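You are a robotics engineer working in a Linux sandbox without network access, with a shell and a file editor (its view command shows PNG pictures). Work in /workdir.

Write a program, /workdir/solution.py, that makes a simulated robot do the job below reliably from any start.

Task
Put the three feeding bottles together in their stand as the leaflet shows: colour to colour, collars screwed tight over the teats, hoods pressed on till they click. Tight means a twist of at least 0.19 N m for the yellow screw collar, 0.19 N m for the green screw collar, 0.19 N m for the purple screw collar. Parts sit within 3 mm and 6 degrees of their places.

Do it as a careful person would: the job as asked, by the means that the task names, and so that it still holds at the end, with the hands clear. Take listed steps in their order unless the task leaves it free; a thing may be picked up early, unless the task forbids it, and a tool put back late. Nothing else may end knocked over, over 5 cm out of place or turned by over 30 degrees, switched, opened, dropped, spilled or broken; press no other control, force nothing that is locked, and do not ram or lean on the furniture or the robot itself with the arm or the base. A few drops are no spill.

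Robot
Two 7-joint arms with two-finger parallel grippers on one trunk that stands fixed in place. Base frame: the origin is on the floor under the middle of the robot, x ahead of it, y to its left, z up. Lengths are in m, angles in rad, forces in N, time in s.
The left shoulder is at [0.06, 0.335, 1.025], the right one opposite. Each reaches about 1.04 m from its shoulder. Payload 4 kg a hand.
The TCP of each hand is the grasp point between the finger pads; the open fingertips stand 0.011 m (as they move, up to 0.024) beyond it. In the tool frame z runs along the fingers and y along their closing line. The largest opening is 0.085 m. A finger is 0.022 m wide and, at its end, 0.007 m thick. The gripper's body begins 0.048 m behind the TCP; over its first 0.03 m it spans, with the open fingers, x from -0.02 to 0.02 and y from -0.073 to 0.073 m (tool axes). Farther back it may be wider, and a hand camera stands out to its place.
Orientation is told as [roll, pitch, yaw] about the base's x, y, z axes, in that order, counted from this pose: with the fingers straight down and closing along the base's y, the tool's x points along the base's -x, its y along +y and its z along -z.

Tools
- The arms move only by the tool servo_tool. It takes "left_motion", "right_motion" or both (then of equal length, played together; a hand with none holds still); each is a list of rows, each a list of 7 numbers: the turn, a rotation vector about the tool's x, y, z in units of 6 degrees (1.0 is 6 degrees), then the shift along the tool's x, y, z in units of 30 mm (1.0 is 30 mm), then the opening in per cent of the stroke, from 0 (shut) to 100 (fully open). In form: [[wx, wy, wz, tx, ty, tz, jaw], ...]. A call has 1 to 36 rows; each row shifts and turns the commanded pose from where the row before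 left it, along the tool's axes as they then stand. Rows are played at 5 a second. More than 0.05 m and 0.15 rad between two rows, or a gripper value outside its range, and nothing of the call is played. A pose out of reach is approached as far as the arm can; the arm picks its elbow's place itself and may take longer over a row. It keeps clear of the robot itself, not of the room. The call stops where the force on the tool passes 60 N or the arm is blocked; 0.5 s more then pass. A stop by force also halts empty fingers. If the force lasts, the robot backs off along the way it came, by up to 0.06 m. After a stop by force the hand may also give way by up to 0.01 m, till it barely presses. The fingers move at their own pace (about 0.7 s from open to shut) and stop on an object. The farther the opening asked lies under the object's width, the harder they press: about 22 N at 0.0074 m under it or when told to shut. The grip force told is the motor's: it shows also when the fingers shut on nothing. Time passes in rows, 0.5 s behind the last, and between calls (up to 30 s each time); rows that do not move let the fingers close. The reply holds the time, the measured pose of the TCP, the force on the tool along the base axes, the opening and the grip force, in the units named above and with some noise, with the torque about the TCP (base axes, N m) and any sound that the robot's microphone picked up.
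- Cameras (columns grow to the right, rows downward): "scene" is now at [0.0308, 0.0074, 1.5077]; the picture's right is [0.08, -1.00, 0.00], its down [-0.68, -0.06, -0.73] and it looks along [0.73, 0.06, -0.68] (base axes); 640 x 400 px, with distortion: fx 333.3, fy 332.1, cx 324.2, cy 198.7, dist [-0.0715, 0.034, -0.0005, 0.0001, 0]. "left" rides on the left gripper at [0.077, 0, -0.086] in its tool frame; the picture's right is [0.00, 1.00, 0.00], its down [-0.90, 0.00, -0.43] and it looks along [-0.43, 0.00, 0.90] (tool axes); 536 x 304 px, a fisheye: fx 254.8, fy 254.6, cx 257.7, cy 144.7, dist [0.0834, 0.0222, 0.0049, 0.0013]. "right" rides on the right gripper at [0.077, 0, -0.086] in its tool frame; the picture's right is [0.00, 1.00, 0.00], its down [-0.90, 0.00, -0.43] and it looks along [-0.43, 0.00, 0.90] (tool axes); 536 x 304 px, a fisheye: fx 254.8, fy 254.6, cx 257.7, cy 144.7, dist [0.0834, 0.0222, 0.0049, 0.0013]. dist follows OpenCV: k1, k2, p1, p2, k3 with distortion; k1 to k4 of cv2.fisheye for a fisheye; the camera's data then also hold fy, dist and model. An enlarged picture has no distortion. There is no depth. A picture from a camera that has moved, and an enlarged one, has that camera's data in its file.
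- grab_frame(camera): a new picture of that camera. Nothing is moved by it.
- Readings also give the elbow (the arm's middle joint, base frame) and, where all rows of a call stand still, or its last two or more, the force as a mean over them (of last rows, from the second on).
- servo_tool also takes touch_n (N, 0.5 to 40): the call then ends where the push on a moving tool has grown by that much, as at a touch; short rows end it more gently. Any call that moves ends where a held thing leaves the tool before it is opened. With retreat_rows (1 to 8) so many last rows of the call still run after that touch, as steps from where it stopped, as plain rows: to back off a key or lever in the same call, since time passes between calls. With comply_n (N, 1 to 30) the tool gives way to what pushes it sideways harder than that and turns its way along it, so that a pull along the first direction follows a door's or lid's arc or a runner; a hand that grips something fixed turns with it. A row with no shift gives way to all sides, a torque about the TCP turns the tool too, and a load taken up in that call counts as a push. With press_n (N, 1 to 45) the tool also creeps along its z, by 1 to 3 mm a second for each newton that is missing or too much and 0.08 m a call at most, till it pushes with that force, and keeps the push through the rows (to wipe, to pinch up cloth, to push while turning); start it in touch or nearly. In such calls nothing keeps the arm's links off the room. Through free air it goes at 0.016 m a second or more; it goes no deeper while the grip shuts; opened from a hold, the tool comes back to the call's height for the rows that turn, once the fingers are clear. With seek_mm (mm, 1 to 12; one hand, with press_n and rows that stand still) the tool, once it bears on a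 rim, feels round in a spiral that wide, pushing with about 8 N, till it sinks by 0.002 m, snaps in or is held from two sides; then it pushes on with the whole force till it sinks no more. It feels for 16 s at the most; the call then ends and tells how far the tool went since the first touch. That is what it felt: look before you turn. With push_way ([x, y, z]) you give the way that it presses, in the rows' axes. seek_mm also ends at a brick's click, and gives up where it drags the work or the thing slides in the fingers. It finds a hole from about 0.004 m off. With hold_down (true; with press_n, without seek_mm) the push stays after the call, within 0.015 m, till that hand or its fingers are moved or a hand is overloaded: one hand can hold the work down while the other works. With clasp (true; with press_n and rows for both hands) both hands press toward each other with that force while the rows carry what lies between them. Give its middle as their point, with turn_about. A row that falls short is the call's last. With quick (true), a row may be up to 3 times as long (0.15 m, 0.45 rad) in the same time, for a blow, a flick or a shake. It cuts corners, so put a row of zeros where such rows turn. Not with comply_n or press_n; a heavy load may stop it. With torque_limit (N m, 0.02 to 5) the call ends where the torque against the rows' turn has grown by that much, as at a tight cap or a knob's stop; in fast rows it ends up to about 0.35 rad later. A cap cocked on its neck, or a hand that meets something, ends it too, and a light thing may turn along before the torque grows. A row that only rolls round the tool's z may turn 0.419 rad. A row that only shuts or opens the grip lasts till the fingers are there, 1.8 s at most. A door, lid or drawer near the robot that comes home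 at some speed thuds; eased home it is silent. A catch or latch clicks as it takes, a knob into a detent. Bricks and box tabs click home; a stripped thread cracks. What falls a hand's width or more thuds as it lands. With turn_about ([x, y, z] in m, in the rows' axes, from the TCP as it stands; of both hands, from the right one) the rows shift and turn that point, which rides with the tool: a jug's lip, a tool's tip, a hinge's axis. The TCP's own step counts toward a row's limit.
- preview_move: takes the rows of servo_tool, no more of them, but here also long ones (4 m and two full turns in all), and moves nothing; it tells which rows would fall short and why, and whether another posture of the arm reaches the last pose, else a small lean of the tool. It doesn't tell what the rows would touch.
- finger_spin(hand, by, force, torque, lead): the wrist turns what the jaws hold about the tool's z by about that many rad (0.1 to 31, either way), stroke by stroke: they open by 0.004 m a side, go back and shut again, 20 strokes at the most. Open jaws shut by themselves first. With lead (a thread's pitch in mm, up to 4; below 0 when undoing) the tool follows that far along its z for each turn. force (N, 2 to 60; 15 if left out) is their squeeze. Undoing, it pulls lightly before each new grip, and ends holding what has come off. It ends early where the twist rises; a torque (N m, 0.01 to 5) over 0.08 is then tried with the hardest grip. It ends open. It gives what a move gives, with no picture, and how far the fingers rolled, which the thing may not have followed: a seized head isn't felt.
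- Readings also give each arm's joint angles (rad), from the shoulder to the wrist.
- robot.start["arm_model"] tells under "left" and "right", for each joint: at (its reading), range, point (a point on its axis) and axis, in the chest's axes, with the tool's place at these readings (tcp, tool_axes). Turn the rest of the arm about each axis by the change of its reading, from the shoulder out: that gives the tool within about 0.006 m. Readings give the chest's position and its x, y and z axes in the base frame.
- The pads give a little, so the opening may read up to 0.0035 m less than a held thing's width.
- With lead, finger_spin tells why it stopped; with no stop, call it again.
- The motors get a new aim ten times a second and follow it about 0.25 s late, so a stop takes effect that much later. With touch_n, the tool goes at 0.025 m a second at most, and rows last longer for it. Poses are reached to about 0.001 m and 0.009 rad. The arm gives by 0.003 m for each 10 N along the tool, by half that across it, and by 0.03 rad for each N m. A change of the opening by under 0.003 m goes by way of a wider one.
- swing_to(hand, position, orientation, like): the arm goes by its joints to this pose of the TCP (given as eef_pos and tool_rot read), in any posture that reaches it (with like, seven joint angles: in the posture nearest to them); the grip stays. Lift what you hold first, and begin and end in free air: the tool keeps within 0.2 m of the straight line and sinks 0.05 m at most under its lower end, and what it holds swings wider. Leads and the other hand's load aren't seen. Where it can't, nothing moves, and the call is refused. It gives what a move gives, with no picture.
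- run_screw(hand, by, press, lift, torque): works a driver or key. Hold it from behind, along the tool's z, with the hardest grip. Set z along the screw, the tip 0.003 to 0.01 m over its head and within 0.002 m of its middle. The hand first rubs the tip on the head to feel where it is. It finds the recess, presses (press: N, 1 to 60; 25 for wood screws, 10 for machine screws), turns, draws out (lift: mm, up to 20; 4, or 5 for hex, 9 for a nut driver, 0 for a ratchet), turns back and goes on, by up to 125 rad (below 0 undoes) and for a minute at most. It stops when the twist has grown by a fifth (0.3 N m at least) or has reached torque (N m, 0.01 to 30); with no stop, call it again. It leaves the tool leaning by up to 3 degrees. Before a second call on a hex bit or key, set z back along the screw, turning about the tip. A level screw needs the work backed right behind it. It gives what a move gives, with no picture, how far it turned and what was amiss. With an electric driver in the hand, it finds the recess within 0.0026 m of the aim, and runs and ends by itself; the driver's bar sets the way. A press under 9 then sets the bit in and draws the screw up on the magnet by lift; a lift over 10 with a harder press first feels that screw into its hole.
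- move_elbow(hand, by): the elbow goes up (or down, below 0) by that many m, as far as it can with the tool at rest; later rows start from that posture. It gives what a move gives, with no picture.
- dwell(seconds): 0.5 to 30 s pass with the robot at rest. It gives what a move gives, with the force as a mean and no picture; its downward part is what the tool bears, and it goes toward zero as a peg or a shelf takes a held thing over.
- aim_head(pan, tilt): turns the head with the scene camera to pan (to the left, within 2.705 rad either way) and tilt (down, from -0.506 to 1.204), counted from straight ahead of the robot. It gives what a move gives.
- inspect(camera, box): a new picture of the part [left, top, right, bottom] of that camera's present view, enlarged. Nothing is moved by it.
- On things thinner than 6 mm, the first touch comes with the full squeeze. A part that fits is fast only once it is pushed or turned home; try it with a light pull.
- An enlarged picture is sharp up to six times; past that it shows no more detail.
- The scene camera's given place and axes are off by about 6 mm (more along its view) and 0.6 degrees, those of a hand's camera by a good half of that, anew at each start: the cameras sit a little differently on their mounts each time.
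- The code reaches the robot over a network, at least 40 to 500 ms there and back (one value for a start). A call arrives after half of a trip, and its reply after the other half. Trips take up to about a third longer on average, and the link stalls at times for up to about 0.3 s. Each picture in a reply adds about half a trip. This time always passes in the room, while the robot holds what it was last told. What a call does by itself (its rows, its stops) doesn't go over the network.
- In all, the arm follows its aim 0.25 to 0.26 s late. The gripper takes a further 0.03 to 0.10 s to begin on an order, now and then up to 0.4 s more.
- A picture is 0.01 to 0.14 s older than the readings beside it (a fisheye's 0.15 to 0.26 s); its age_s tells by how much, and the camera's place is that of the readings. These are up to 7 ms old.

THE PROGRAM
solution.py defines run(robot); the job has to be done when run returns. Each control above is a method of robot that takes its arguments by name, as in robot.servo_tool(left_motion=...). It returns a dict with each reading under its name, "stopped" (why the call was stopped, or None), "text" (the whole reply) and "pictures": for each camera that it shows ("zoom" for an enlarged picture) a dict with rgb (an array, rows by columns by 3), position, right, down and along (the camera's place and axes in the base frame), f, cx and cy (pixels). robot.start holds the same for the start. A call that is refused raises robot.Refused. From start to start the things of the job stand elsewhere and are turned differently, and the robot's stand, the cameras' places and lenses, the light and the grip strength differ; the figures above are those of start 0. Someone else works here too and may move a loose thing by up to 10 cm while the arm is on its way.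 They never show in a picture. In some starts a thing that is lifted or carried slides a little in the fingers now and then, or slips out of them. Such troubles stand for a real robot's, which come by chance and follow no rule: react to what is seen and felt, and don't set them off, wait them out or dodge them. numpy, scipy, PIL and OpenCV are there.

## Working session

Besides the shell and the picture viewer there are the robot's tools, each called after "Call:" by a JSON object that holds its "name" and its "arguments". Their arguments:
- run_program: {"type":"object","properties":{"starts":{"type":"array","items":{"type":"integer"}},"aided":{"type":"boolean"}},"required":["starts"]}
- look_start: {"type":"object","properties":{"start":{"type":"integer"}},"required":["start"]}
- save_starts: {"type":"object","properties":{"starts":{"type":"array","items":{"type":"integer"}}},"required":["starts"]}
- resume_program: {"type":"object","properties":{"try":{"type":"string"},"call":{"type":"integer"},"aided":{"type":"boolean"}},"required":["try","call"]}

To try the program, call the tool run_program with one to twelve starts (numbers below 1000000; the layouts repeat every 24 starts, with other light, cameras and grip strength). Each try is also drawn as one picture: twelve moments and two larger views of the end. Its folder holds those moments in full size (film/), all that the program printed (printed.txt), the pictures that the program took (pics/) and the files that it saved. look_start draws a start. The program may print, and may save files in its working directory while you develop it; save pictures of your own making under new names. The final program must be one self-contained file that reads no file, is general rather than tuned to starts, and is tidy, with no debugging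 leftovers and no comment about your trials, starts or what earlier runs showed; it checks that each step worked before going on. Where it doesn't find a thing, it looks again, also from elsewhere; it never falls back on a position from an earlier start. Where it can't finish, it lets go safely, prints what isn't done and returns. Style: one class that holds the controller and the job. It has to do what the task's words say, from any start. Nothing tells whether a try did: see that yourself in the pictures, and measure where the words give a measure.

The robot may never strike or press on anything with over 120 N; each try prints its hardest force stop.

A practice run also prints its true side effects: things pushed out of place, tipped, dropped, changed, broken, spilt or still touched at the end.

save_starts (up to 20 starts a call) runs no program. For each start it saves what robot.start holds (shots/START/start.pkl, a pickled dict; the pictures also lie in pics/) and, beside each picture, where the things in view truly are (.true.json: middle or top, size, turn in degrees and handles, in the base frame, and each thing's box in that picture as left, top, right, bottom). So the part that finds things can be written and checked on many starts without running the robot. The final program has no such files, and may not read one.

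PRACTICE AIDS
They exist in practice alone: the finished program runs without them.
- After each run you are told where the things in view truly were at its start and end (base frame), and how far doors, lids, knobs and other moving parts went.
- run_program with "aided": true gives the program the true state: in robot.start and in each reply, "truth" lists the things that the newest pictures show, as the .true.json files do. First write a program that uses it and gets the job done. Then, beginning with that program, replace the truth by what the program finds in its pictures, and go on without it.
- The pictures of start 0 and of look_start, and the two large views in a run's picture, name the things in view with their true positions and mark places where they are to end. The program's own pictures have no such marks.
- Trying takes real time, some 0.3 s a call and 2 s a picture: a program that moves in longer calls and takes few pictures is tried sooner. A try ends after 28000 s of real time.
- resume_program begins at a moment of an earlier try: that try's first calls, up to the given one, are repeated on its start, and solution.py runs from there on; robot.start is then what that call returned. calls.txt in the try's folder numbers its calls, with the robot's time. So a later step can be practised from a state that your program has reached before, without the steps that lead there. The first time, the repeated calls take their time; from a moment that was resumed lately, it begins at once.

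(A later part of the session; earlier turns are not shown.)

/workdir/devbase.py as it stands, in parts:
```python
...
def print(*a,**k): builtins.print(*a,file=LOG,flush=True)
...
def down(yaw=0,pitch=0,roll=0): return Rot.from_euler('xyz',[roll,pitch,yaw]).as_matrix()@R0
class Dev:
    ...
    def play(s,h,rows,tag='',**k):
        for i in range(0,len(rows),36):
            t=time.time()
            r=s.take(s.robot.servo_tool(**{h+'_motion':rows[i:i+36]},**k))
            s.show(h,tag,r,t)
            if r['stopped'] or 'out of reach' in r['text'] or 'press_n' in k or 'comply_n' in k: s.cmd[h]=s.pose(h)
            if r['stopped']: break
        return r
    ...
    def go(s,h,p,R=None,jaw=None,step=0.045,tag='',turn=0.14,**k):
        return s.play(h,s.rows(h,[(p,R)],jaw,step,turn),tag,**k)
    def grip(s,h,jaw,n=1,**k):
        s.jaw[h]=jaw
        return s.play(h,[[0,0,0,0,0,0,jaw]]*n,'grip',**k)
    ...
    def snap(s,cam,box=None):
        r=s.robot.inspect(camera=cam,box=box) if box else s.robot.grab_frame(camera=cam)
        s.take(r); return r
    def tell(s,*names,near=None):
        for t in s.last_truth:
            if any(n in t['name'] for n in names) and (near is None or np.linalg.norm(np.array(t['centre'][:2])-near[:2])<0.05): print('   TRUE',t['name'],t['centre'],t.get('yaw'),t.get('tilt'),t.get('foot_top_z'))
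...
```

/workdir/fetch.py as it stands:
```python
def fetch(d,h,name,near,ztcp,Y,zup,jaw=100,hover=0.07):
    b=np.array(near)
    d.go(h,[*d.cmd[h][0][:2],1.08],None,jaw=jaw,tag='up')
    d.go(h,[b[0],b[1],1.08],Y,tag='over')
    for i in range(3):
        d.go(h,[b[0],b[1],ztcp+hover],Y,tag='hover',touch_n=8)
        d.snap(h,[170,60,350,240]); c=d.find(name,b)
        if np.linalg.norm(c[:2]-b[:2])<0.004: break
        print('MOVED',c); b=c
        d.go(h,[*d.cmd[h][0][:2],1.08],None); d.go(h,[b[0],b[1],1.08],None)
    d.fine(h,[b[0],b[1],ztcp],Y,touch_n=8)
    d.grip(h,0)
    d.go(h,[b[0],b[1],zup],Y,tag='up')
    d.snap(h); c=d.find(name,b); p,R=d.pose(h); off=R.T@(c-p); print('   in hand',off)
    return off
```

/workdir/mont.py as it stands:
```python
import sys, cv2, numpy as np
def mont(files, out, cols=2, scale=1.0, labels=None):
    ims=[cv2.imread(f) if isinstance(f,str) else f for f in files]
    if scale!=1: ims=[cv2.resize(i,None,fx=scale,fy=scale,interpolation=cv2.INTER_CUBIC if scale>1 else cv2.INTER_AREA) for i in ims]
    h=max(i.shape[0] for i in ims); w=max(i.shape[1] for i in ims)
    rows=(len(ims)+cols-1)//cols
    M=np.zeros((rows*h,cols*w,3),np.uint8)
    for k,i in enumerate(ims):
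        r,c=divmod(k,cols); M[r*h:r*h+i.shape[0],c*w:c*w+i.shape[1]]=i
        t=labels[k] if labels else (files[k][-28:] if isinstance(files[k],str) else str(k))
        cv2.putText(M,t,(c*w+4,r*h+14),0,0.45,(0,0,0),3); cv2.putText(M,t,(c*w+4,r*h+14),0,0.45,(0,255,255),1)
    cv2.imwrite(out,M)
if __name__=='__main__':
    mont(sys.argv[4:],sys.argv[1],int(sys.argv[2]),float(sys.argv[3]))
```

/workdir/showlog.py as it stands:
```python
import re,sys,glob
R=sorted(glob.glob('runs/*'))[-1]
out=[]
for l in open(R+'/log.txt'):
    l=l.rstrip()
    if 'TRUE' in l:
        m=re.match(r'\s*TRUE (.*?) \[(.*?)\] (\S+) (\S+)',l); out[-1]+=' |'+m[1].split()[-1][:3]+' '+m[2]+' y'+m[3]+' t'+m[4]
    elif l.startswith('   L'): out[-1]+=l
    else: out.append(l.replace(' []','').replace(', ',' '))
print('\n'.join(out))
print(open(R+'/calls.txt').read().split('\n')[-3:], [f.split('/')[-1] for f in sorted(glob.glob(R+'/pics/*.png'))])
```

Call:
{"name": "resume_program", "arguments": {"try": "012_start8", "call": 156, "aided": true}}

```text
start 8: the program ran to its end; ended at 257 s after 70 calls; force stops 0; side effects: fb green hood is still touched; picture: runs/013_start8/film.png
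truly, at the start (base frame, m): bottle stand middle [0.523, 0.028, 0.915], turned -89.0 degrees; yellow feeding bottle middle [0.684, 0.381, 0.954], turned 83.0 degrees; wide teat middle [0.48, 0.548, 0.922], turned 33.0 degrees; green feeding bottle middle [0.604, 0.311, 0.958], turned -107.0 degrees; wide teat middle [0.506, 0.399, 0.926], turned -139.0 degrees; purple feeding bottle middle [0.602, 0.418, 0.958], turned -70.0 degrees; wide teat middle [0.529, 0.273, 0.926], turned 8.0 degrees; yellow screw collar middle [0.53, -0.344, 0.914], turned 81.0 degrees; yellow bottle hood middle [0.637, 0.015, 0.923], turned -40.0 degrees; green screw collar middle [0.514, -0.166, 0.914], turned -90.0 degrees; green bottle hood middle [0.591, -0.242, 0.927], turned -105.0 degrees; purple screw collar middle [0.514, -0.252, 0.914], turned -90.0 degrees; purple bottle hood middle [0.602, -0.338, 0.927], turned -90.0 degrees; collar tray middle [0.558, -0.252, 0.906], turned -90.0 degrees; bottle tray middle [0.558, 0.332, 0.906], turned -90.0 degrees; squeezed orange peel middle [0.735, -0.2, 0.913], turned -90.0 degrees
truly, at the end (base frame, m): bottle stand middle [0.523, 0.028, 0.915], turned -89.0 degrees; yellow feeding bottle middle [0.684, 0.381, 0.954], turned 83.0 degrees; wide teat middle [0.48, 0.548, 0.922], turned 33.0 degrees; green feeding bottle middle [0.523, 0.028, 0.962], turned -113.0 degrees; wide teat middle [0.506, 0.399, 0.926], turned -139.0 degrees; purple feeding bottle middle [0.602, 0.418, 0.958], turned -70.0 degrees; wide teat middle [0.523, 0.028, 1.034], turned 1.0 degrees; yellow screw collar middle [0.53, -0.344, 0.914], turned 81.0 degrees; yellow bottle hood middle [0.637, 0.015, 0.923], turned -40.0 degrees; green screw collar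 middle [0.523, 0.028, 1.014], turned 89.0 degrees; green bottle hood middle [0.523, 0.028, 1.04], turned -102.0 degrees; purple screw collar middle [0.514, -0.252, 0.914], turned -90.0 degrees; purple bottle hood middle [0.602, -0.338, 0.927], turned -90.0 degrees; probe thermometer middle [0.736, 0.046, 0.908], turned -84.0 degrees; probe thermometer power button middle [0.727, 0.128, 0.917], slid to -0.0 (shut 0.0, open 0.002); bottle tray middle [0.558, 0.332, 0.906], turned -90.0 degrees
truly, parts that move: probe thermometer power button slides from 0 (shut) to 2 (open) mm: -0 at the start, -0 to -0 on the way, -0 at the end; formula water dispenser amount dial turns from 0 (shut) to 110 (open) degrees: 0 at the start, 0 to 0 on the way, 0 at the end
```

```bash
cd /workdir; python3 showlog.py | sed -E 's/ o 0\.0[0-9]+ g [0-9.]+ j7 [-0-9.]+//'
```

```text
[165.5] right grip [0.5227 0.0285 1.0281] [0.0 -0.005 2.466] F [0.5 -0.5 0.2] T [0.02 0.01 -0.02] 
[168.0] right  [0.5223 0.0282 1.0279] [0.003 -0.003 -2.544] F [0.4 -0.2 -0.3] T [-0.01 0.01 -0.01] 
[169.5] right grip [0.5231 0.0283 1.0292] [0.006 0.0 -2.539] F [2.2 -1.5 2.2] T [0.01 -0.01 -0.06] 
[170.8] right turn [0.5229 0.0283 1.0291] [0.007 0.0 -2.684] F [3.1 -1.5 2.1] T [-0.02 -0.07 0.04]    L -0.04
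[172.2] right turn [0.5228 0.0282 1.0291] [0.007 0.002 -2.836] F [1.6 -2.1 2.0] T [-0.02 -0.02 0.02]    L -0.04
[173.6] right turn [0.5228 0.0281 1.029] [0.005 0.002 -2.983] F [3.2 -0.9 2.6] T [0.02 0.0 0.05]    L -0.03
[174.9] right turn [0.5227 0.0282 1.0289] [0.005 0.004 -3.129] F [2.6 -1.1 3.9] T [-0.06 -0.01 0.06]    L 0.01
[176.3] right turn [0.5228 0.028 1.0288] [0.005 0.003 3.007] F [1.7 -1.4 3.2] T [-0.02 -0.03 0.03]    L -0.01
[177.7] right turn [0.5228 0.028 1.0288] [0.004 0.004 2.859] F [2.3 -0.7 2.5] T [0.01 0.04 0.02]    L -0.03
[179.0] right turn [0.5228 0.028 1.0287] [0.003 0.004 2.718] F [1.1 -1.6 2.4] T [-0.05 -0.03 0.03]    L -0.04 |bot 0.523, 0.028, 0.962 y-113.0 t0 |col 0.523, 0.028, 1.015 y-156.0 t0
[180.1] right grip [0.5228 0.0279 1.0273] [0.003 0.004 2.718] F [0.2 -0.4 -0.1] T [-0.04 0.01 0.01] 
[180.8] right  [0.5228 0.0278 1.0276] [0.003 0.004 2.718] F [-0.2 -0.3 -0.4] T [0.06 0.0 -0.02] 
[182.3] right grip [0.5229 0.0279 1.0278] [0.003 0.004 2.718] F [1.6 1.1 0.1] T [0.0 -0.01 -0.01] 
[183.7] right turn [0.5229 0.0279 1.0278] [0.002 0.004 2.569] F [-0.7 0.7 1.2] T [-0.02 -0.01 0.04]    L -0.05
[185.0] right turn [0.523 0.028 1.0277] [0.002 0.002 2.421] F [-0.3 0.1 0.6] T [0.02 -0.02 -0.04]    L -0.06
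[186.4] right turn [0.523 0.0279 1.0276] [0.002 0.002 2.276] F [-1.2 0.8 -0.6] T [0.03 0.0 0.03]    L -0.05
[187.7] right turn [0.5231 0.028 1.0276] [0.002 0.002 2.129] F [0.3 0.5 0.6] T [-0.02 -0.01 0.02]    L -0.03
[189.1] right turn [0.5228 0.0283 1.0275] [0.0 0.004 1.984] F [1.2 -1.1 -0.2] T [-0.02 -0.03 -0.02]    L 0.02
[190.5] right turn [0.5231 0.0282 1.0274] [0.0 0.002 1.838] F [1.1 -0.1 -0.8] T [0.03 0.01 0.01]    L -0.02
[191.8] right turn [0.5232 0.0282 1.0274] [0.002 0.002 1.693] F [-0.2 0.1 -0.6] T [-0.01 0.0 0.03]    L -0.06 |bot 0.523, 0.028, 0.962 y-113.0 t0 |col 0.523, 0.028, 1.014 y146.0 t0
[192.9] right grip [0.5232 0.0282 1.0273] [0.002 0.002 1.693] F [0.3 0.4 0.5] T [0.0 0.01 -0.02] 
[193.6] right  [0.5232 0.0282 1.0274] [0.002 0.002 1.693] F [0.1 0.3 0.5] T [0.03 -0.02 -0.01] 
[195.1] right grip [0.5233 0.0282 1.0276] [0.0 0.002 1.693] F [-0.4 0.2 0.3] T [0.0 -0.05 0.01] 
[196.5] right turn [0.5229 0.0284 1.0276] [-0.002 0.002 1.546] F [1.9 -0.5 0.1] T [-0.03 -0.05 0.01]    L 0.01
[197.8] right turn [0.5231 0.0283 1.0275] [-0.002 0.002 1.398] F [1.2 -0.4 0.0] T [0.02 0.03 0.02]    L -0.04
[199.2] right turn [0.523 0.0283 1.0275] [-0.003 0.002 1.251] F [1.4 -0.9 -0.3] T [0.0 -0.01 0.02]    L -0.02
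[200.6] right turn [0.5233 0.0282 1.0274] [-0.002 0.0 1.105] F [1.6 -1.0 -0.2] T [-0.01 0.02 -0.02]    L 0.0
[201.9] right turn [0.5229 0.0283 1.0274] [-0.003 0.0 0.962] F [2.0 -1.8 0.1] T [-0.01 -0.07 0.1]    L -0.07
[203.3] right turn [0.5229 0.0281 1.0273] [-0.004 0.0 0.813] F [2.3 -0.9 -0.4] T [0.03 0.0 0.25]    L -0.25
[204.6] right turn [0.5229 0.0282 1.0272] [-0.004 -0.002 0.672] F [3.1 -1.5 0.8] T [-0.02 -0.04 0.32]    L -0.3 |bot 0.523, 0.028, 0.962 y-114.0 t0 |col 0.522, 0.028, 1.014 y87.0 t0
[205.7] right grip [0.5228 0.0283 1.0272] [-0.004 -0.001 0.663] F [-0.1 -0.7 -0.2] T [0.05 -0.01 0.01] 
[206.8] right  [0.5217 0.028 1.1009] [-0.004 -0.001 0.663] F [0.0 -0.7 1.3] T [-0.02 -0.03 -0.03] 
[207.8] left grip [0.5166 0.0278 0.9717] [-0.004 1.365 3.138] F [0.8 -0.5 0.1] T [0.02 0.0 0.0] 
[208.7] left  [0.4389 0.0276 0.9876] [-0.002 1.363 3.14] F [1.3 -0.2 -0.2] T [0.01 0.0 0.04]  |bot 0.523, 0.028, 0.962 y-113.0 t0 |col 0.523, 0.028, 1.014 y88.0 t0
[210.6] left  [0.4009 0.0505 1.05] [-0.002 0.796 3.136] F [-0.6 0.4 0.4] T [-0.03 -0.03 0.02] 
[213.0] left  [0.401 0.2002 1.1198] [0.005 -0.007 3.138] F [-0.5 -0.3 -0.3] T [0.02 0.0 0.0] 
[214.3] right up [0.5224 0.0282 1.0813] [-0.004 -0.001 0.663] F [-0.9 -0.8 -0.1] T [0.03 -0.04 0.01] 
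[216.4] right over [0.5013 0.0942 1.0798] [-0.005 -0.002 0.517] F [0.3 -0.4 0.4] T [-0.03 -0.03 -0.02]  ['right hand out of reach approached as far as the arm can: row 2 (row 2: joint 6 7 at its end (1 is at the shoulder); short by 0.011 m and 0.017 rad)']
[231.2] right hover [0.5892 -0.243 1.0009] [-0.005 0.002 3.141] F [0.9 1.0 -0.4] T [0.02 0.0 0.0] 
[236.9] right fine [0.5913 -0.2414 0.9328] [-0.005 0.004 3.141] F [0.0 0.6 0.2] T [0.0 0.03 0.0] 
[238.4] right grip [0.5912 -0.2414 0.9327] [-0.005 0.004 3.141] F [0.5 0.7 1.4] T [0.0 -0.01 -0.01] 
[239.8] right up [0.5895 -0.2429 1.0989] [-0.003 0.004 3.141] F [0.2 0.5 -0.9] T [-0.01 0.06 -0.02] 
   in hand [-0.0005  0.0001  0.0059]
[241.8] right  [0.5219 0.0291 1.1005] [-0.003 -0.002 3.138] F [0.8 -0.5 -0.6] T [0.06 0.04 0.02] 
[245.7] right fine [0.5227 0.0266 1.0747] [-0.007 -0.001 3.138] F [-0.5 0.4 -0.5] T [0.0 0.02 0.0]  |bot 0.523, 0.028, 0.962 y-113.0 t0 |hoo 0.523, 0.027, 1.069 y-104.0 t0
[248.7] right in [0.5235 0.0275 1.0459] [-0.007 -0.001 3.138] F [-0.3 -0.2 1.2] T [0.04 -0.04 -0.01] stopped in row 12 (right hand): the force on the tool changed by as much as was asked; the ['heard: snap'] |col 0.523, 0.028, 1.014 y88.0 t0 |hoo 0.523, 0.028, 1.04 y-104.0 t0
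[249.6] right  [0.5236 0.0275 1.0459] [-0.009 -0.001 3.138] F [0.8 0.0 3.2] T [0.01 0.04 -0.01] 
[250.3] right  [0.5236 0.0275 1.0458] [-0.009 0.0 3.138] F [-0.4 -0.3 5.9] T [0.03 0.06 -0.01] 
[251.1] right  [0.5237 0.0275 1.0458] [-0.011 0.002 3.14] F [0.0 -0.6 9.0] T [-0.05 0.07 0.02] 
[251.9] right  [0.5234 0.0271 1.0458] [-0.012 0.003 3.14] F [-1.3 0.3 10.1] T [-0.02 0.02 0.0] 
[252.6] right  [0.5237 0.0273 1.0457] [-0.012 0.005 3.14] F [0.5 0.4 13.0] T [-0.02 0.04 -0.02] 
[253.4] right  [0.5232 0.0272 1.0457] [-0.014 0.009 3.14] F [0.1 0.3 15.6] T [-0.03 -0.03 -0.02] 
[254.2] right  [0.5234 0.0276 1.0448] [-0.014 0.009 3.136] F [-0.6 -0.4 17.2] T [-0.05 0.01 -0.01] 
[254.9] right  [0.5234 0.0276 1.0448] [-0.014 0.009 3.138] F [0.1 0.0 20.3] T [-0.07 -0.02 0.02] 
[255.7] right  [0.5235 0.0274 1.0446] [-0.014 0.012 3.14] F [0.4 0.9 23.2] T [-0.02 -0.01 -0.03] 
[256.4] right  [0.5234 0.0276 1.0396] [-0.011 0.009 3.135] F [-1.0 -0.6 18.5] T [-0.07 -0.03 -0.08]  |col 0.523, 0.028, 1.014 y89.0 t0 |hoo 0.523, 0.028, 1.04 y-102.0 t0
['225 256.4 s servo_tool', '226 256.5 s grab_frame', ''] ['187_right.png', '200_right.png', '212_right.png', '224_right.png', '230_zoom.png', '237_zoom.png', '244_right.png', '251_right.png', '253_right.png', '265_right.png']
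```

```bash
cd /workdir; grep -n " 203.3 \| 204.6 " runs/013_start8/calls.txt; cat > exp11.py <<'E'
def run(robot):
    d=Dev(robot); L='left'; R='right'; d.jaw[R]=0; d.jaw[L]=0
    H=np.array([0.5225,0.028])
    for i in range(14):
        r=d.play(R,[[0,0,0.5,0,0,0,0]]+[[0,0,0,0,0,0,0]]*6,'turn')
        print('   L',r['left_torque'][2])
        if i%3==2: d.snap(R); d.tell('screw','green feed',near=H)
    d.grip(R,80); d.go(R,[*H,1.10],None)
    d.snap(R); d.tell('screw','green feed',near=H)
    d.grip(L,80); p,P=d.cmd[L]; d.go(L,p-0.08*P[:,2])
    d.go(L,[0.40,0.05,1.05],down(np.pi,0.8)); d.go(L,[0.40,0.2,1.12],down(np.pi,0))
    d.go(R,[0.45,-0.15,1.15],down(-1.0))
    d.go(R,[0.45,-0.15,1.15],down(-np.pi/2-1e-3))
    P=down(np.pi/2,np.radians(100))
    d.go(L,[0.45,0.15,1.15],down(np.pi/2,0.8));d.go(L,[0.45,0.10,1.20],P,jaw=100)
    for yaw in (-np.pi/2,-np.pi,):
        d.go(R,[0.45,-0.15,1.15],down(yaw))
        for jaw in (100,78):
            d.grip(R,jaw); r=d.snap(L,[158,0,358,250]); print('POSE',d.r['right_eef_pos'],d.r['right_tool_rot'],d.r['right_opening'])
E
cat devbase.py fetch.py exp11.py > solution.py
```

```text
187:187 203.3 s servo_tool
188:188 204.6 s servo_tool
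```

Call:
{"name": "resume_program", "arguments": {"try": "013_start8", "call": 187, "aided": true}}

```text
start 8: the program ran to its end; ended at 254 s after 39 calls; force stops 0; side effects: none; picture: runs/014_start8/film.png
truly, at the start (base frame, m): bottle stand middle [0.523, 0.028, 0.915], turned -89.0 degrees; yellow feeding bottle middle [0.684, 0.381, 0.954], turned 83.0 degrees; wide teat middle [0.48, 0.548, 0.922], turned 33.0 degrees; green feeding bottle middle [0.604, 0.311, 0.958], turned -107.0 degrees; wide teat middle [0.506, 0.399, 0.926], turned -139.0 degrees; purple feeding bottle middle [0.602, 0.418, 0.958], turned -70.0 degrees; wide teat middle [0.529, 0.273, 0.926], turned 8.0 degrees; yellow screw collar middle [0.53, -0.344, 0.914], turned 81.0 degrees; yellow bottle hood middle [0.637, 0.015, 0.923], turned -40.0 degrees; green screw collar middle [0.514, -0.166, 0.914], turned -90.0 degrees; green bottle hood middle [0.591, -0.242, 0.927], turned -105.0 degrees; purple screw collar middle [0.514, -0.252, 0.914], turned -90.0 degrees; purple bottle hood middle [0.602, -0.338, 0.927], turned -90.0 degrees; collar tray middle [0.558, -0.252, 0.906], turned -90.0 degrees; bottle tray middle [0.558, 0.332, 0.906], turned -90.0 degrees; squeezed orange peel middle [0.735, -0.2, 0.913], turned -90.0 degrees
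truly, at the end (base frame, m): bottle stand middle [0.523, 0.028, 0.915], turned -89.0 degrees; yellow feeding bottle middle [0.684, 0.381, 0.954], turned 83.0 degrees; wide teat middle [0.48, 0.548, 0.922], turned 33.0 degrees; green feeding bottle middle [0.522, 0.028, 0.962], turned -122.0 degrees; wide teat middle [0.506, 0.399, 0.926], turned -139.0 degrees; purple feeding bottle middle [0.602, 0.418, 0.958], turned -70.0 degrees; wide teat middle [0.522, 0.028, 1.034], turned -8.0 degrees; yellow screw collar middle [0.53, -0.344, 0.914], turned 81.0 degrees; yellow bottle hood middle [0.637, 0.015, 0.923], turned -40.0 degrees; green screw collar middle [0.522, 0.028, 1.014], turned 75.0 degrees; green bottle hood middle [0.591, -0.242, 0.927], turned -105.0 degrees; purple screw collar middle [0.514, -0.252, 0.914], turned -90.0 degrees; purple bottle hood middle [0.602, -0.338, 0.927], turned -90.0 degrees; collar tray middle [0.558, -0.252, 0.906], turned -90.0 degrees; squeezed orange peel middle [0.735, -0.2, 0.913], turned -90.0 degrees; formula water dispenser amount dial middle [0.821, 0.022, 1.145], turned to 0.0 degrees (shut 0.0, open 110.0)
truly, parts that move: probe thermometer power button slides from 0 (shut) to 2 (open) mm: -0 at the start, -0 to -0 on the way, -0 at the end; formula water dispenser amount dial turns from 0 (shut) to 110 (open) degrees: 0 at the start, 0 to 0 on the way, 0 at the end
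```

```bash
cd /workdir; python3 showlog.py | sed -E 's/ g [0-9.]+ j7 [-0-9.]+//; s/ F \[[^]]*\]//'; R=$(ls -d runs/* | tail -1); python3 mont.py view/b.png 4 1 $R/pics/*zoom.png
```

```text
[205.7] right turn [0.5227 0.0283 1.0272] [-0.002 -0.003 0.768] T [0.01 -0.03 0.3] o 0.0558    L -0.26
[207.7] right turn [0.523 0.0281 1.0272] [-0.002 -0.003 0.717] T [0.06 0.07 0.24] o 0.0558    L -0.23
[209.6] right turn [0.5227 0.0284 1.0272] [-0.003 0.002 0.662] T [-0.02 0.01 0.35] o 0.0558    L -0.32 |bot 0.523, 0.028, 0.962 y-114.0 t0 |col 0.522, 0.028, 1.014 y87.0 t0
[211.8] right turn [0.5231 0.0282 1.0272] [-0.003 0.002 0.609] T [0.01 0.03 0.25] o 0.0558    L -0.26
[213.7] right turn [0.5229 0.0281 1.0273] [-0.003 0.002 0.562] T [-0.01 0.03 0.35] o 0.0555    L -0.33
[215.7] right turn [0.5229 0.028 1.0273] [-0.004 0.0 0.504] T [0.0 0.03 0.25] o 0.0553    L -0.18 |bot 0.523, 0.028, 0.962 y-114.0 t0 |col 0.523, 0.028, 1.014 y83.0 t0
[217.7] right turn [0.5227 0.028 1.0274] [-0.005 0.0 0.462] T [0.01 -0.05 0.6] o 0.0553    L -0.52
[219.7] right turn [0.5226 0.0281 1.0275] [-0.005 0.0 0.41] T [-0.1 -0.05 0.69] o 0.0546    L -0.64
[221.7] right turn [0.5225 0.0281 1.0273] [-0.003 0.003 0.356] T [0.05 0.01 0.53] o 0.0546    L -0.56 |bot 0.522, 0.028, 0.962 y-119.0 t0 |col 0.521, 0.028, 1.014 y77.0 t0
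[223.7] right turn [0.523 0.0279 1.0272] [-0.002 0.004 0.302] T [-0.08 0.1 0.59] o 0.0546    L -0.51
[225.7] right turn [0.523 0.0279 1.0273] [0.0 0.004 0.3] T [0.09 -0.01 0.52] o 0.0546    L -0.53
[226.4] right turn [0.523 0.0279 1.0273] [0.0 0.004 0.298] T [0.1 -0.02 0.52] o 0.0546  ['right hand out of reach approached as far as the arm can: row 1 (row 1: the arm would meet the other arm; short by 0.0 m and 0.052 rad)']   L -0.51 |bot 0.522, 0.028, 0.962 y-122.0 t0 |col 0.522, 0.028, 1.014 y74.0 t0
[227.3] right turn [0.523 0.028 1.0273] [0.0 0.005 0.297] T [0.12 0.02 0.53] o 0.0546  ['right hand out of reach approached as far as the arm can: row 1 (row 1: the arm would meet the other arm; short by 0.0 m and 0.052 rad)']   L -0.49
[228.1] right turn [0.523 0.028 1.0273] [0.0 0.004 0.297] T [0.05 -0.12 0.52] o 0.0546  ['right hand out of reach approached as far as the arm can: row 1 (row 1: the arm would meet the other arm; short by 0.0 m and 0.052 rad)']   L -0.47
[229.0] right grip [0.5228 0.0284 1.0284] [-0.007 -0.002 0.279] T [0.0 -0.01 0.0] o 0.0682 
[230.1] right  [0.521 0.0278 1.0871] [-0.005 -0.002 0.279] T [0.01 0.03 -0.02] o 0.0682  ['right hand out of reach approached as far as the arm can: row 2 (row 2: joint 6 7 at its end (1 is at the shoulder); short by 0.013 m and 0.0 rad)'] |bot 0.522, 0.028, 0.962 y-122.0 t0 |col 0.522, 0.028, 1.014 y75.0 t0
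[231.2] left grip [0.5164 0.0278 0.9715] [-0.007 1.365 3.137] T [0.01 0.0 0.0] o 0.0687 
[232.1] left  [0.4379 0.0283 0.9891] [-0.003 1.365 3.138] T [0.02 0.01 0.03] o 0.0687 
[233.8] left  [0.4074 0.0453 1.0389] [-0.002 0.902 -3.138] T [0.0 0.0 0.02] o 0.0687  ['left hand out of reach approached as far as the arm can: row 5 (row 5: the arm would meet the other arm; short by 0.014 m and 0.105 rad)']
[236.4] left  [0.4006 0.2001 1.1199] [0.003 -0.005 -3.14] T [-0.02 0.03 -0.02] o 0.0687 
[237.2] right  [0.5164 0.0173 1.0888] [0.003 -0.009 0.227] T [-0.01 0.0 0.02] o 0.0682  ['right hand out of reach approached as far as the arm can: row 1 (row 1: joint 6 7 at its end (1 is at the shoulder); short by 0.009 m and 0.07 rad)']
[238.0] right  [0.5158 0.0148 1.0899] [0.003 -0.009 0.21] T [0.0 -0.05 0.0] o 0.0682  ['right hand out of reach approached as far as the arm can: row 1 (row 1: joint 6 7 at its end (1 is at the shoulder); short by 0.012 m and 0.122 rad)']
[241.2] left  [0.4511 0.1498 1.1497] [0.005 0.803 1.573] T [0.0 -0.01 -0.01] o 0.0687 
[243.2] left  [0.4508 0.1 1.1998] [3.131 1.396 -1.58] T [-0.03 0.01 -0.01] o 0.0845 
[244.0] right  [0.5143 0.0123 1.0895] [0.009 -0.016 0.19] T [0.02 0.02 -0.01] o 0.0682  ['right hand out of reach approached as far as the arm can: row 1 (row 1: joint 6 7 at its end (1 is at the shoulder); short by 0.012 m and 0.122 rad)']
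[244.9] right grip [0.5143 0.0122 1.0895] [0.009 -0.014 0.19] T [-0.01 0.0 0.0] o 0.0851 
POSE [0.5143 0.0122 1.0895] [0.009 -0.014 0.19] 0.0851
[246.0] right grip [0.5143 0.0122 1.0895] [0.009 -0.014 0.19] T [-0.02 0.01 -0.04] o 0.0662 
POSE [0.5143 0.0122 1.0895] [0.009 -0.014 0.19] 0.0662
[251.2] right  [0.4508 -0.1496 1.1518] [0.007 -0.004 -3.138] T [-0.02 -0.02 0.01] o 0.0662 
[252.3] right grip [0.4508 -0.1497 1.1518] [0.007 -0.002 -3.136] T [0.01 0.0 0.0] o 0.0853 
POSE [0.4508 -0.1497 1.1518] [0.007 -0.002 -3.136] 0.0853
[253.6] right grip [0.4508 -0.1497 1.1518] [0.007 -0.002 -3.136] T [-0.01 0.0 -0.01] o 0.066 
POSE [0.4508 -0.1497 1.1518] [0.007 -0.002 -3.136] 0.066
['225 253.6 s servo_tool', '226 253.7 s inspect', ''] ['228_right.png', '232_right.png', '237_right.png', '241_right.png', '247_right.png', '259_zoom.png', '261_zoom.png', '264_zoom.png', '266_zoom.png']
```

View /workdir/view/b.png

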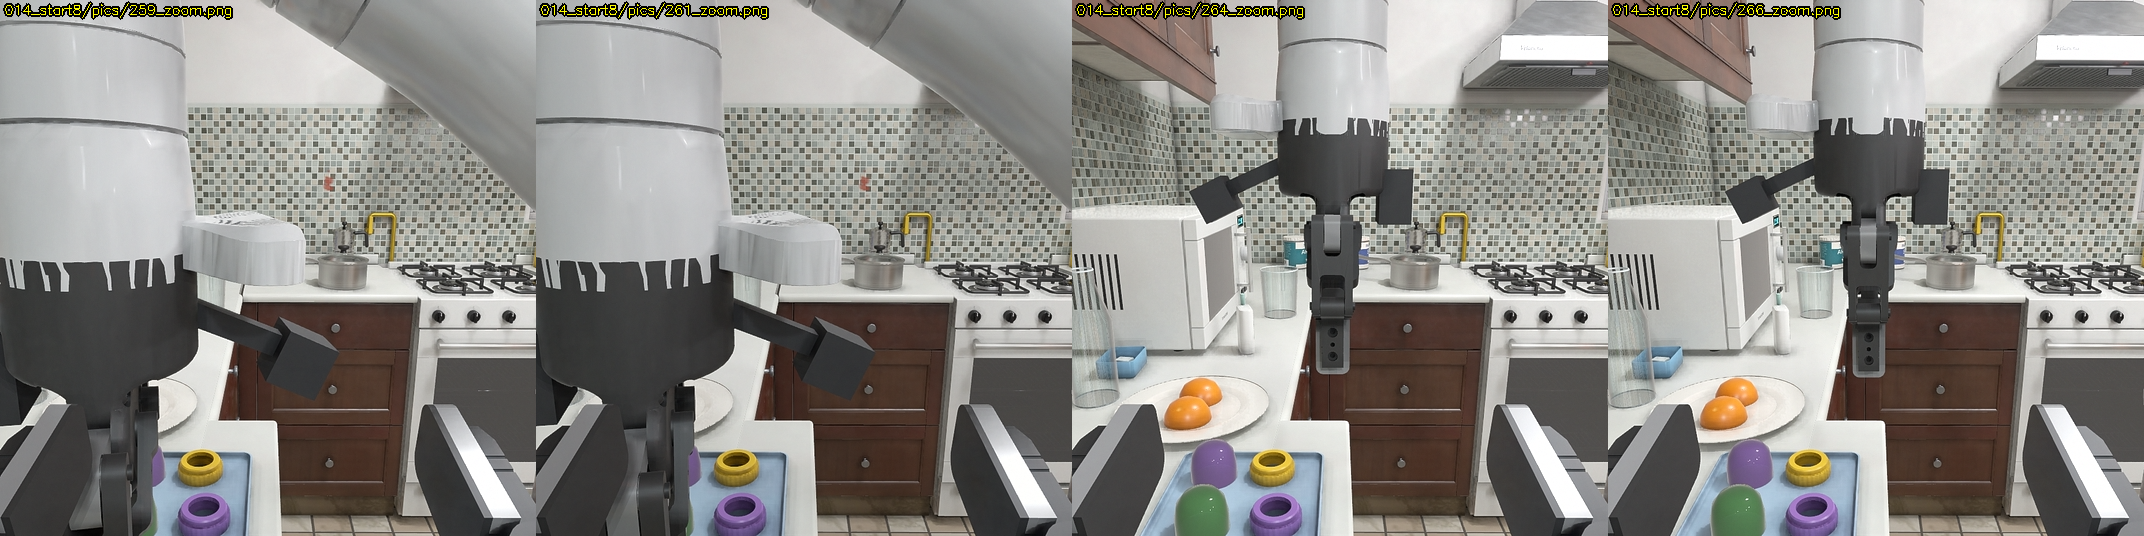

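```bash
cd /workdir; cat runs/014_start8/pics/264_zoom.json; python3 - <<'E'
import json,numpy as np,cv2
j=json.load(open('runs/014_start8/pics/264_zoom.json'))
P=np.array(j['position']);r,d,a=[np.array(j[k]) for k in('right','down','along')]
tcp=np.array([0.4508,-0.1497,1.1518])
im=cv2.imread('runs/014_start8/pics/264_zoom.png'); S=2
im=cv2.resize(im,None,fx=S,fy=S,interpolation=cv2.INTER_CUBIC)
def pr(X):
    q=X-P; return (int(S*(j['f']*(q@r)/(q@a)+j['cx']+.5)),int(S*(j['f']*(q@d)/(q@a)+j['cy']+.5)))
for x in np.arange(-0.1,0.121,0.02):
    cv2.line(im,pr(tcp+[x,0,-0.04]),pr(tcp+[x,0,0.22]),(0,0,255),1); cv2.putText(im,f'{x*100:.0f}',pr(tcp+[x,0,-0.045]),0,.5,(0,0,255),2)
for z in np.arange(-0.04,0.221,0.02):
    cv2.line(im,pr(tcp+[-.1,0,z]),pr(tcp+[.12,0,z]),(0,0,255),1); cv2.putText(im,f'{z*100:.0f}',pr(tcp+[-.1,0,z]),0,.5,(0,0,255),2)
cv2.imwrite('view/b.png',im[0:900,100:850])
E
```

```text
{"position": [0.4503, 0.1978, 1.2607], "right": [-1.0, 0.0008, 0.0017], "down": [-0.0014, 0.2668, -0.9637], "along": [-0.0012, -0.9637, -0.2668], "f": 490.6, "cx": 267.1, "cy": 315.2, "age_s": 0.168}
```

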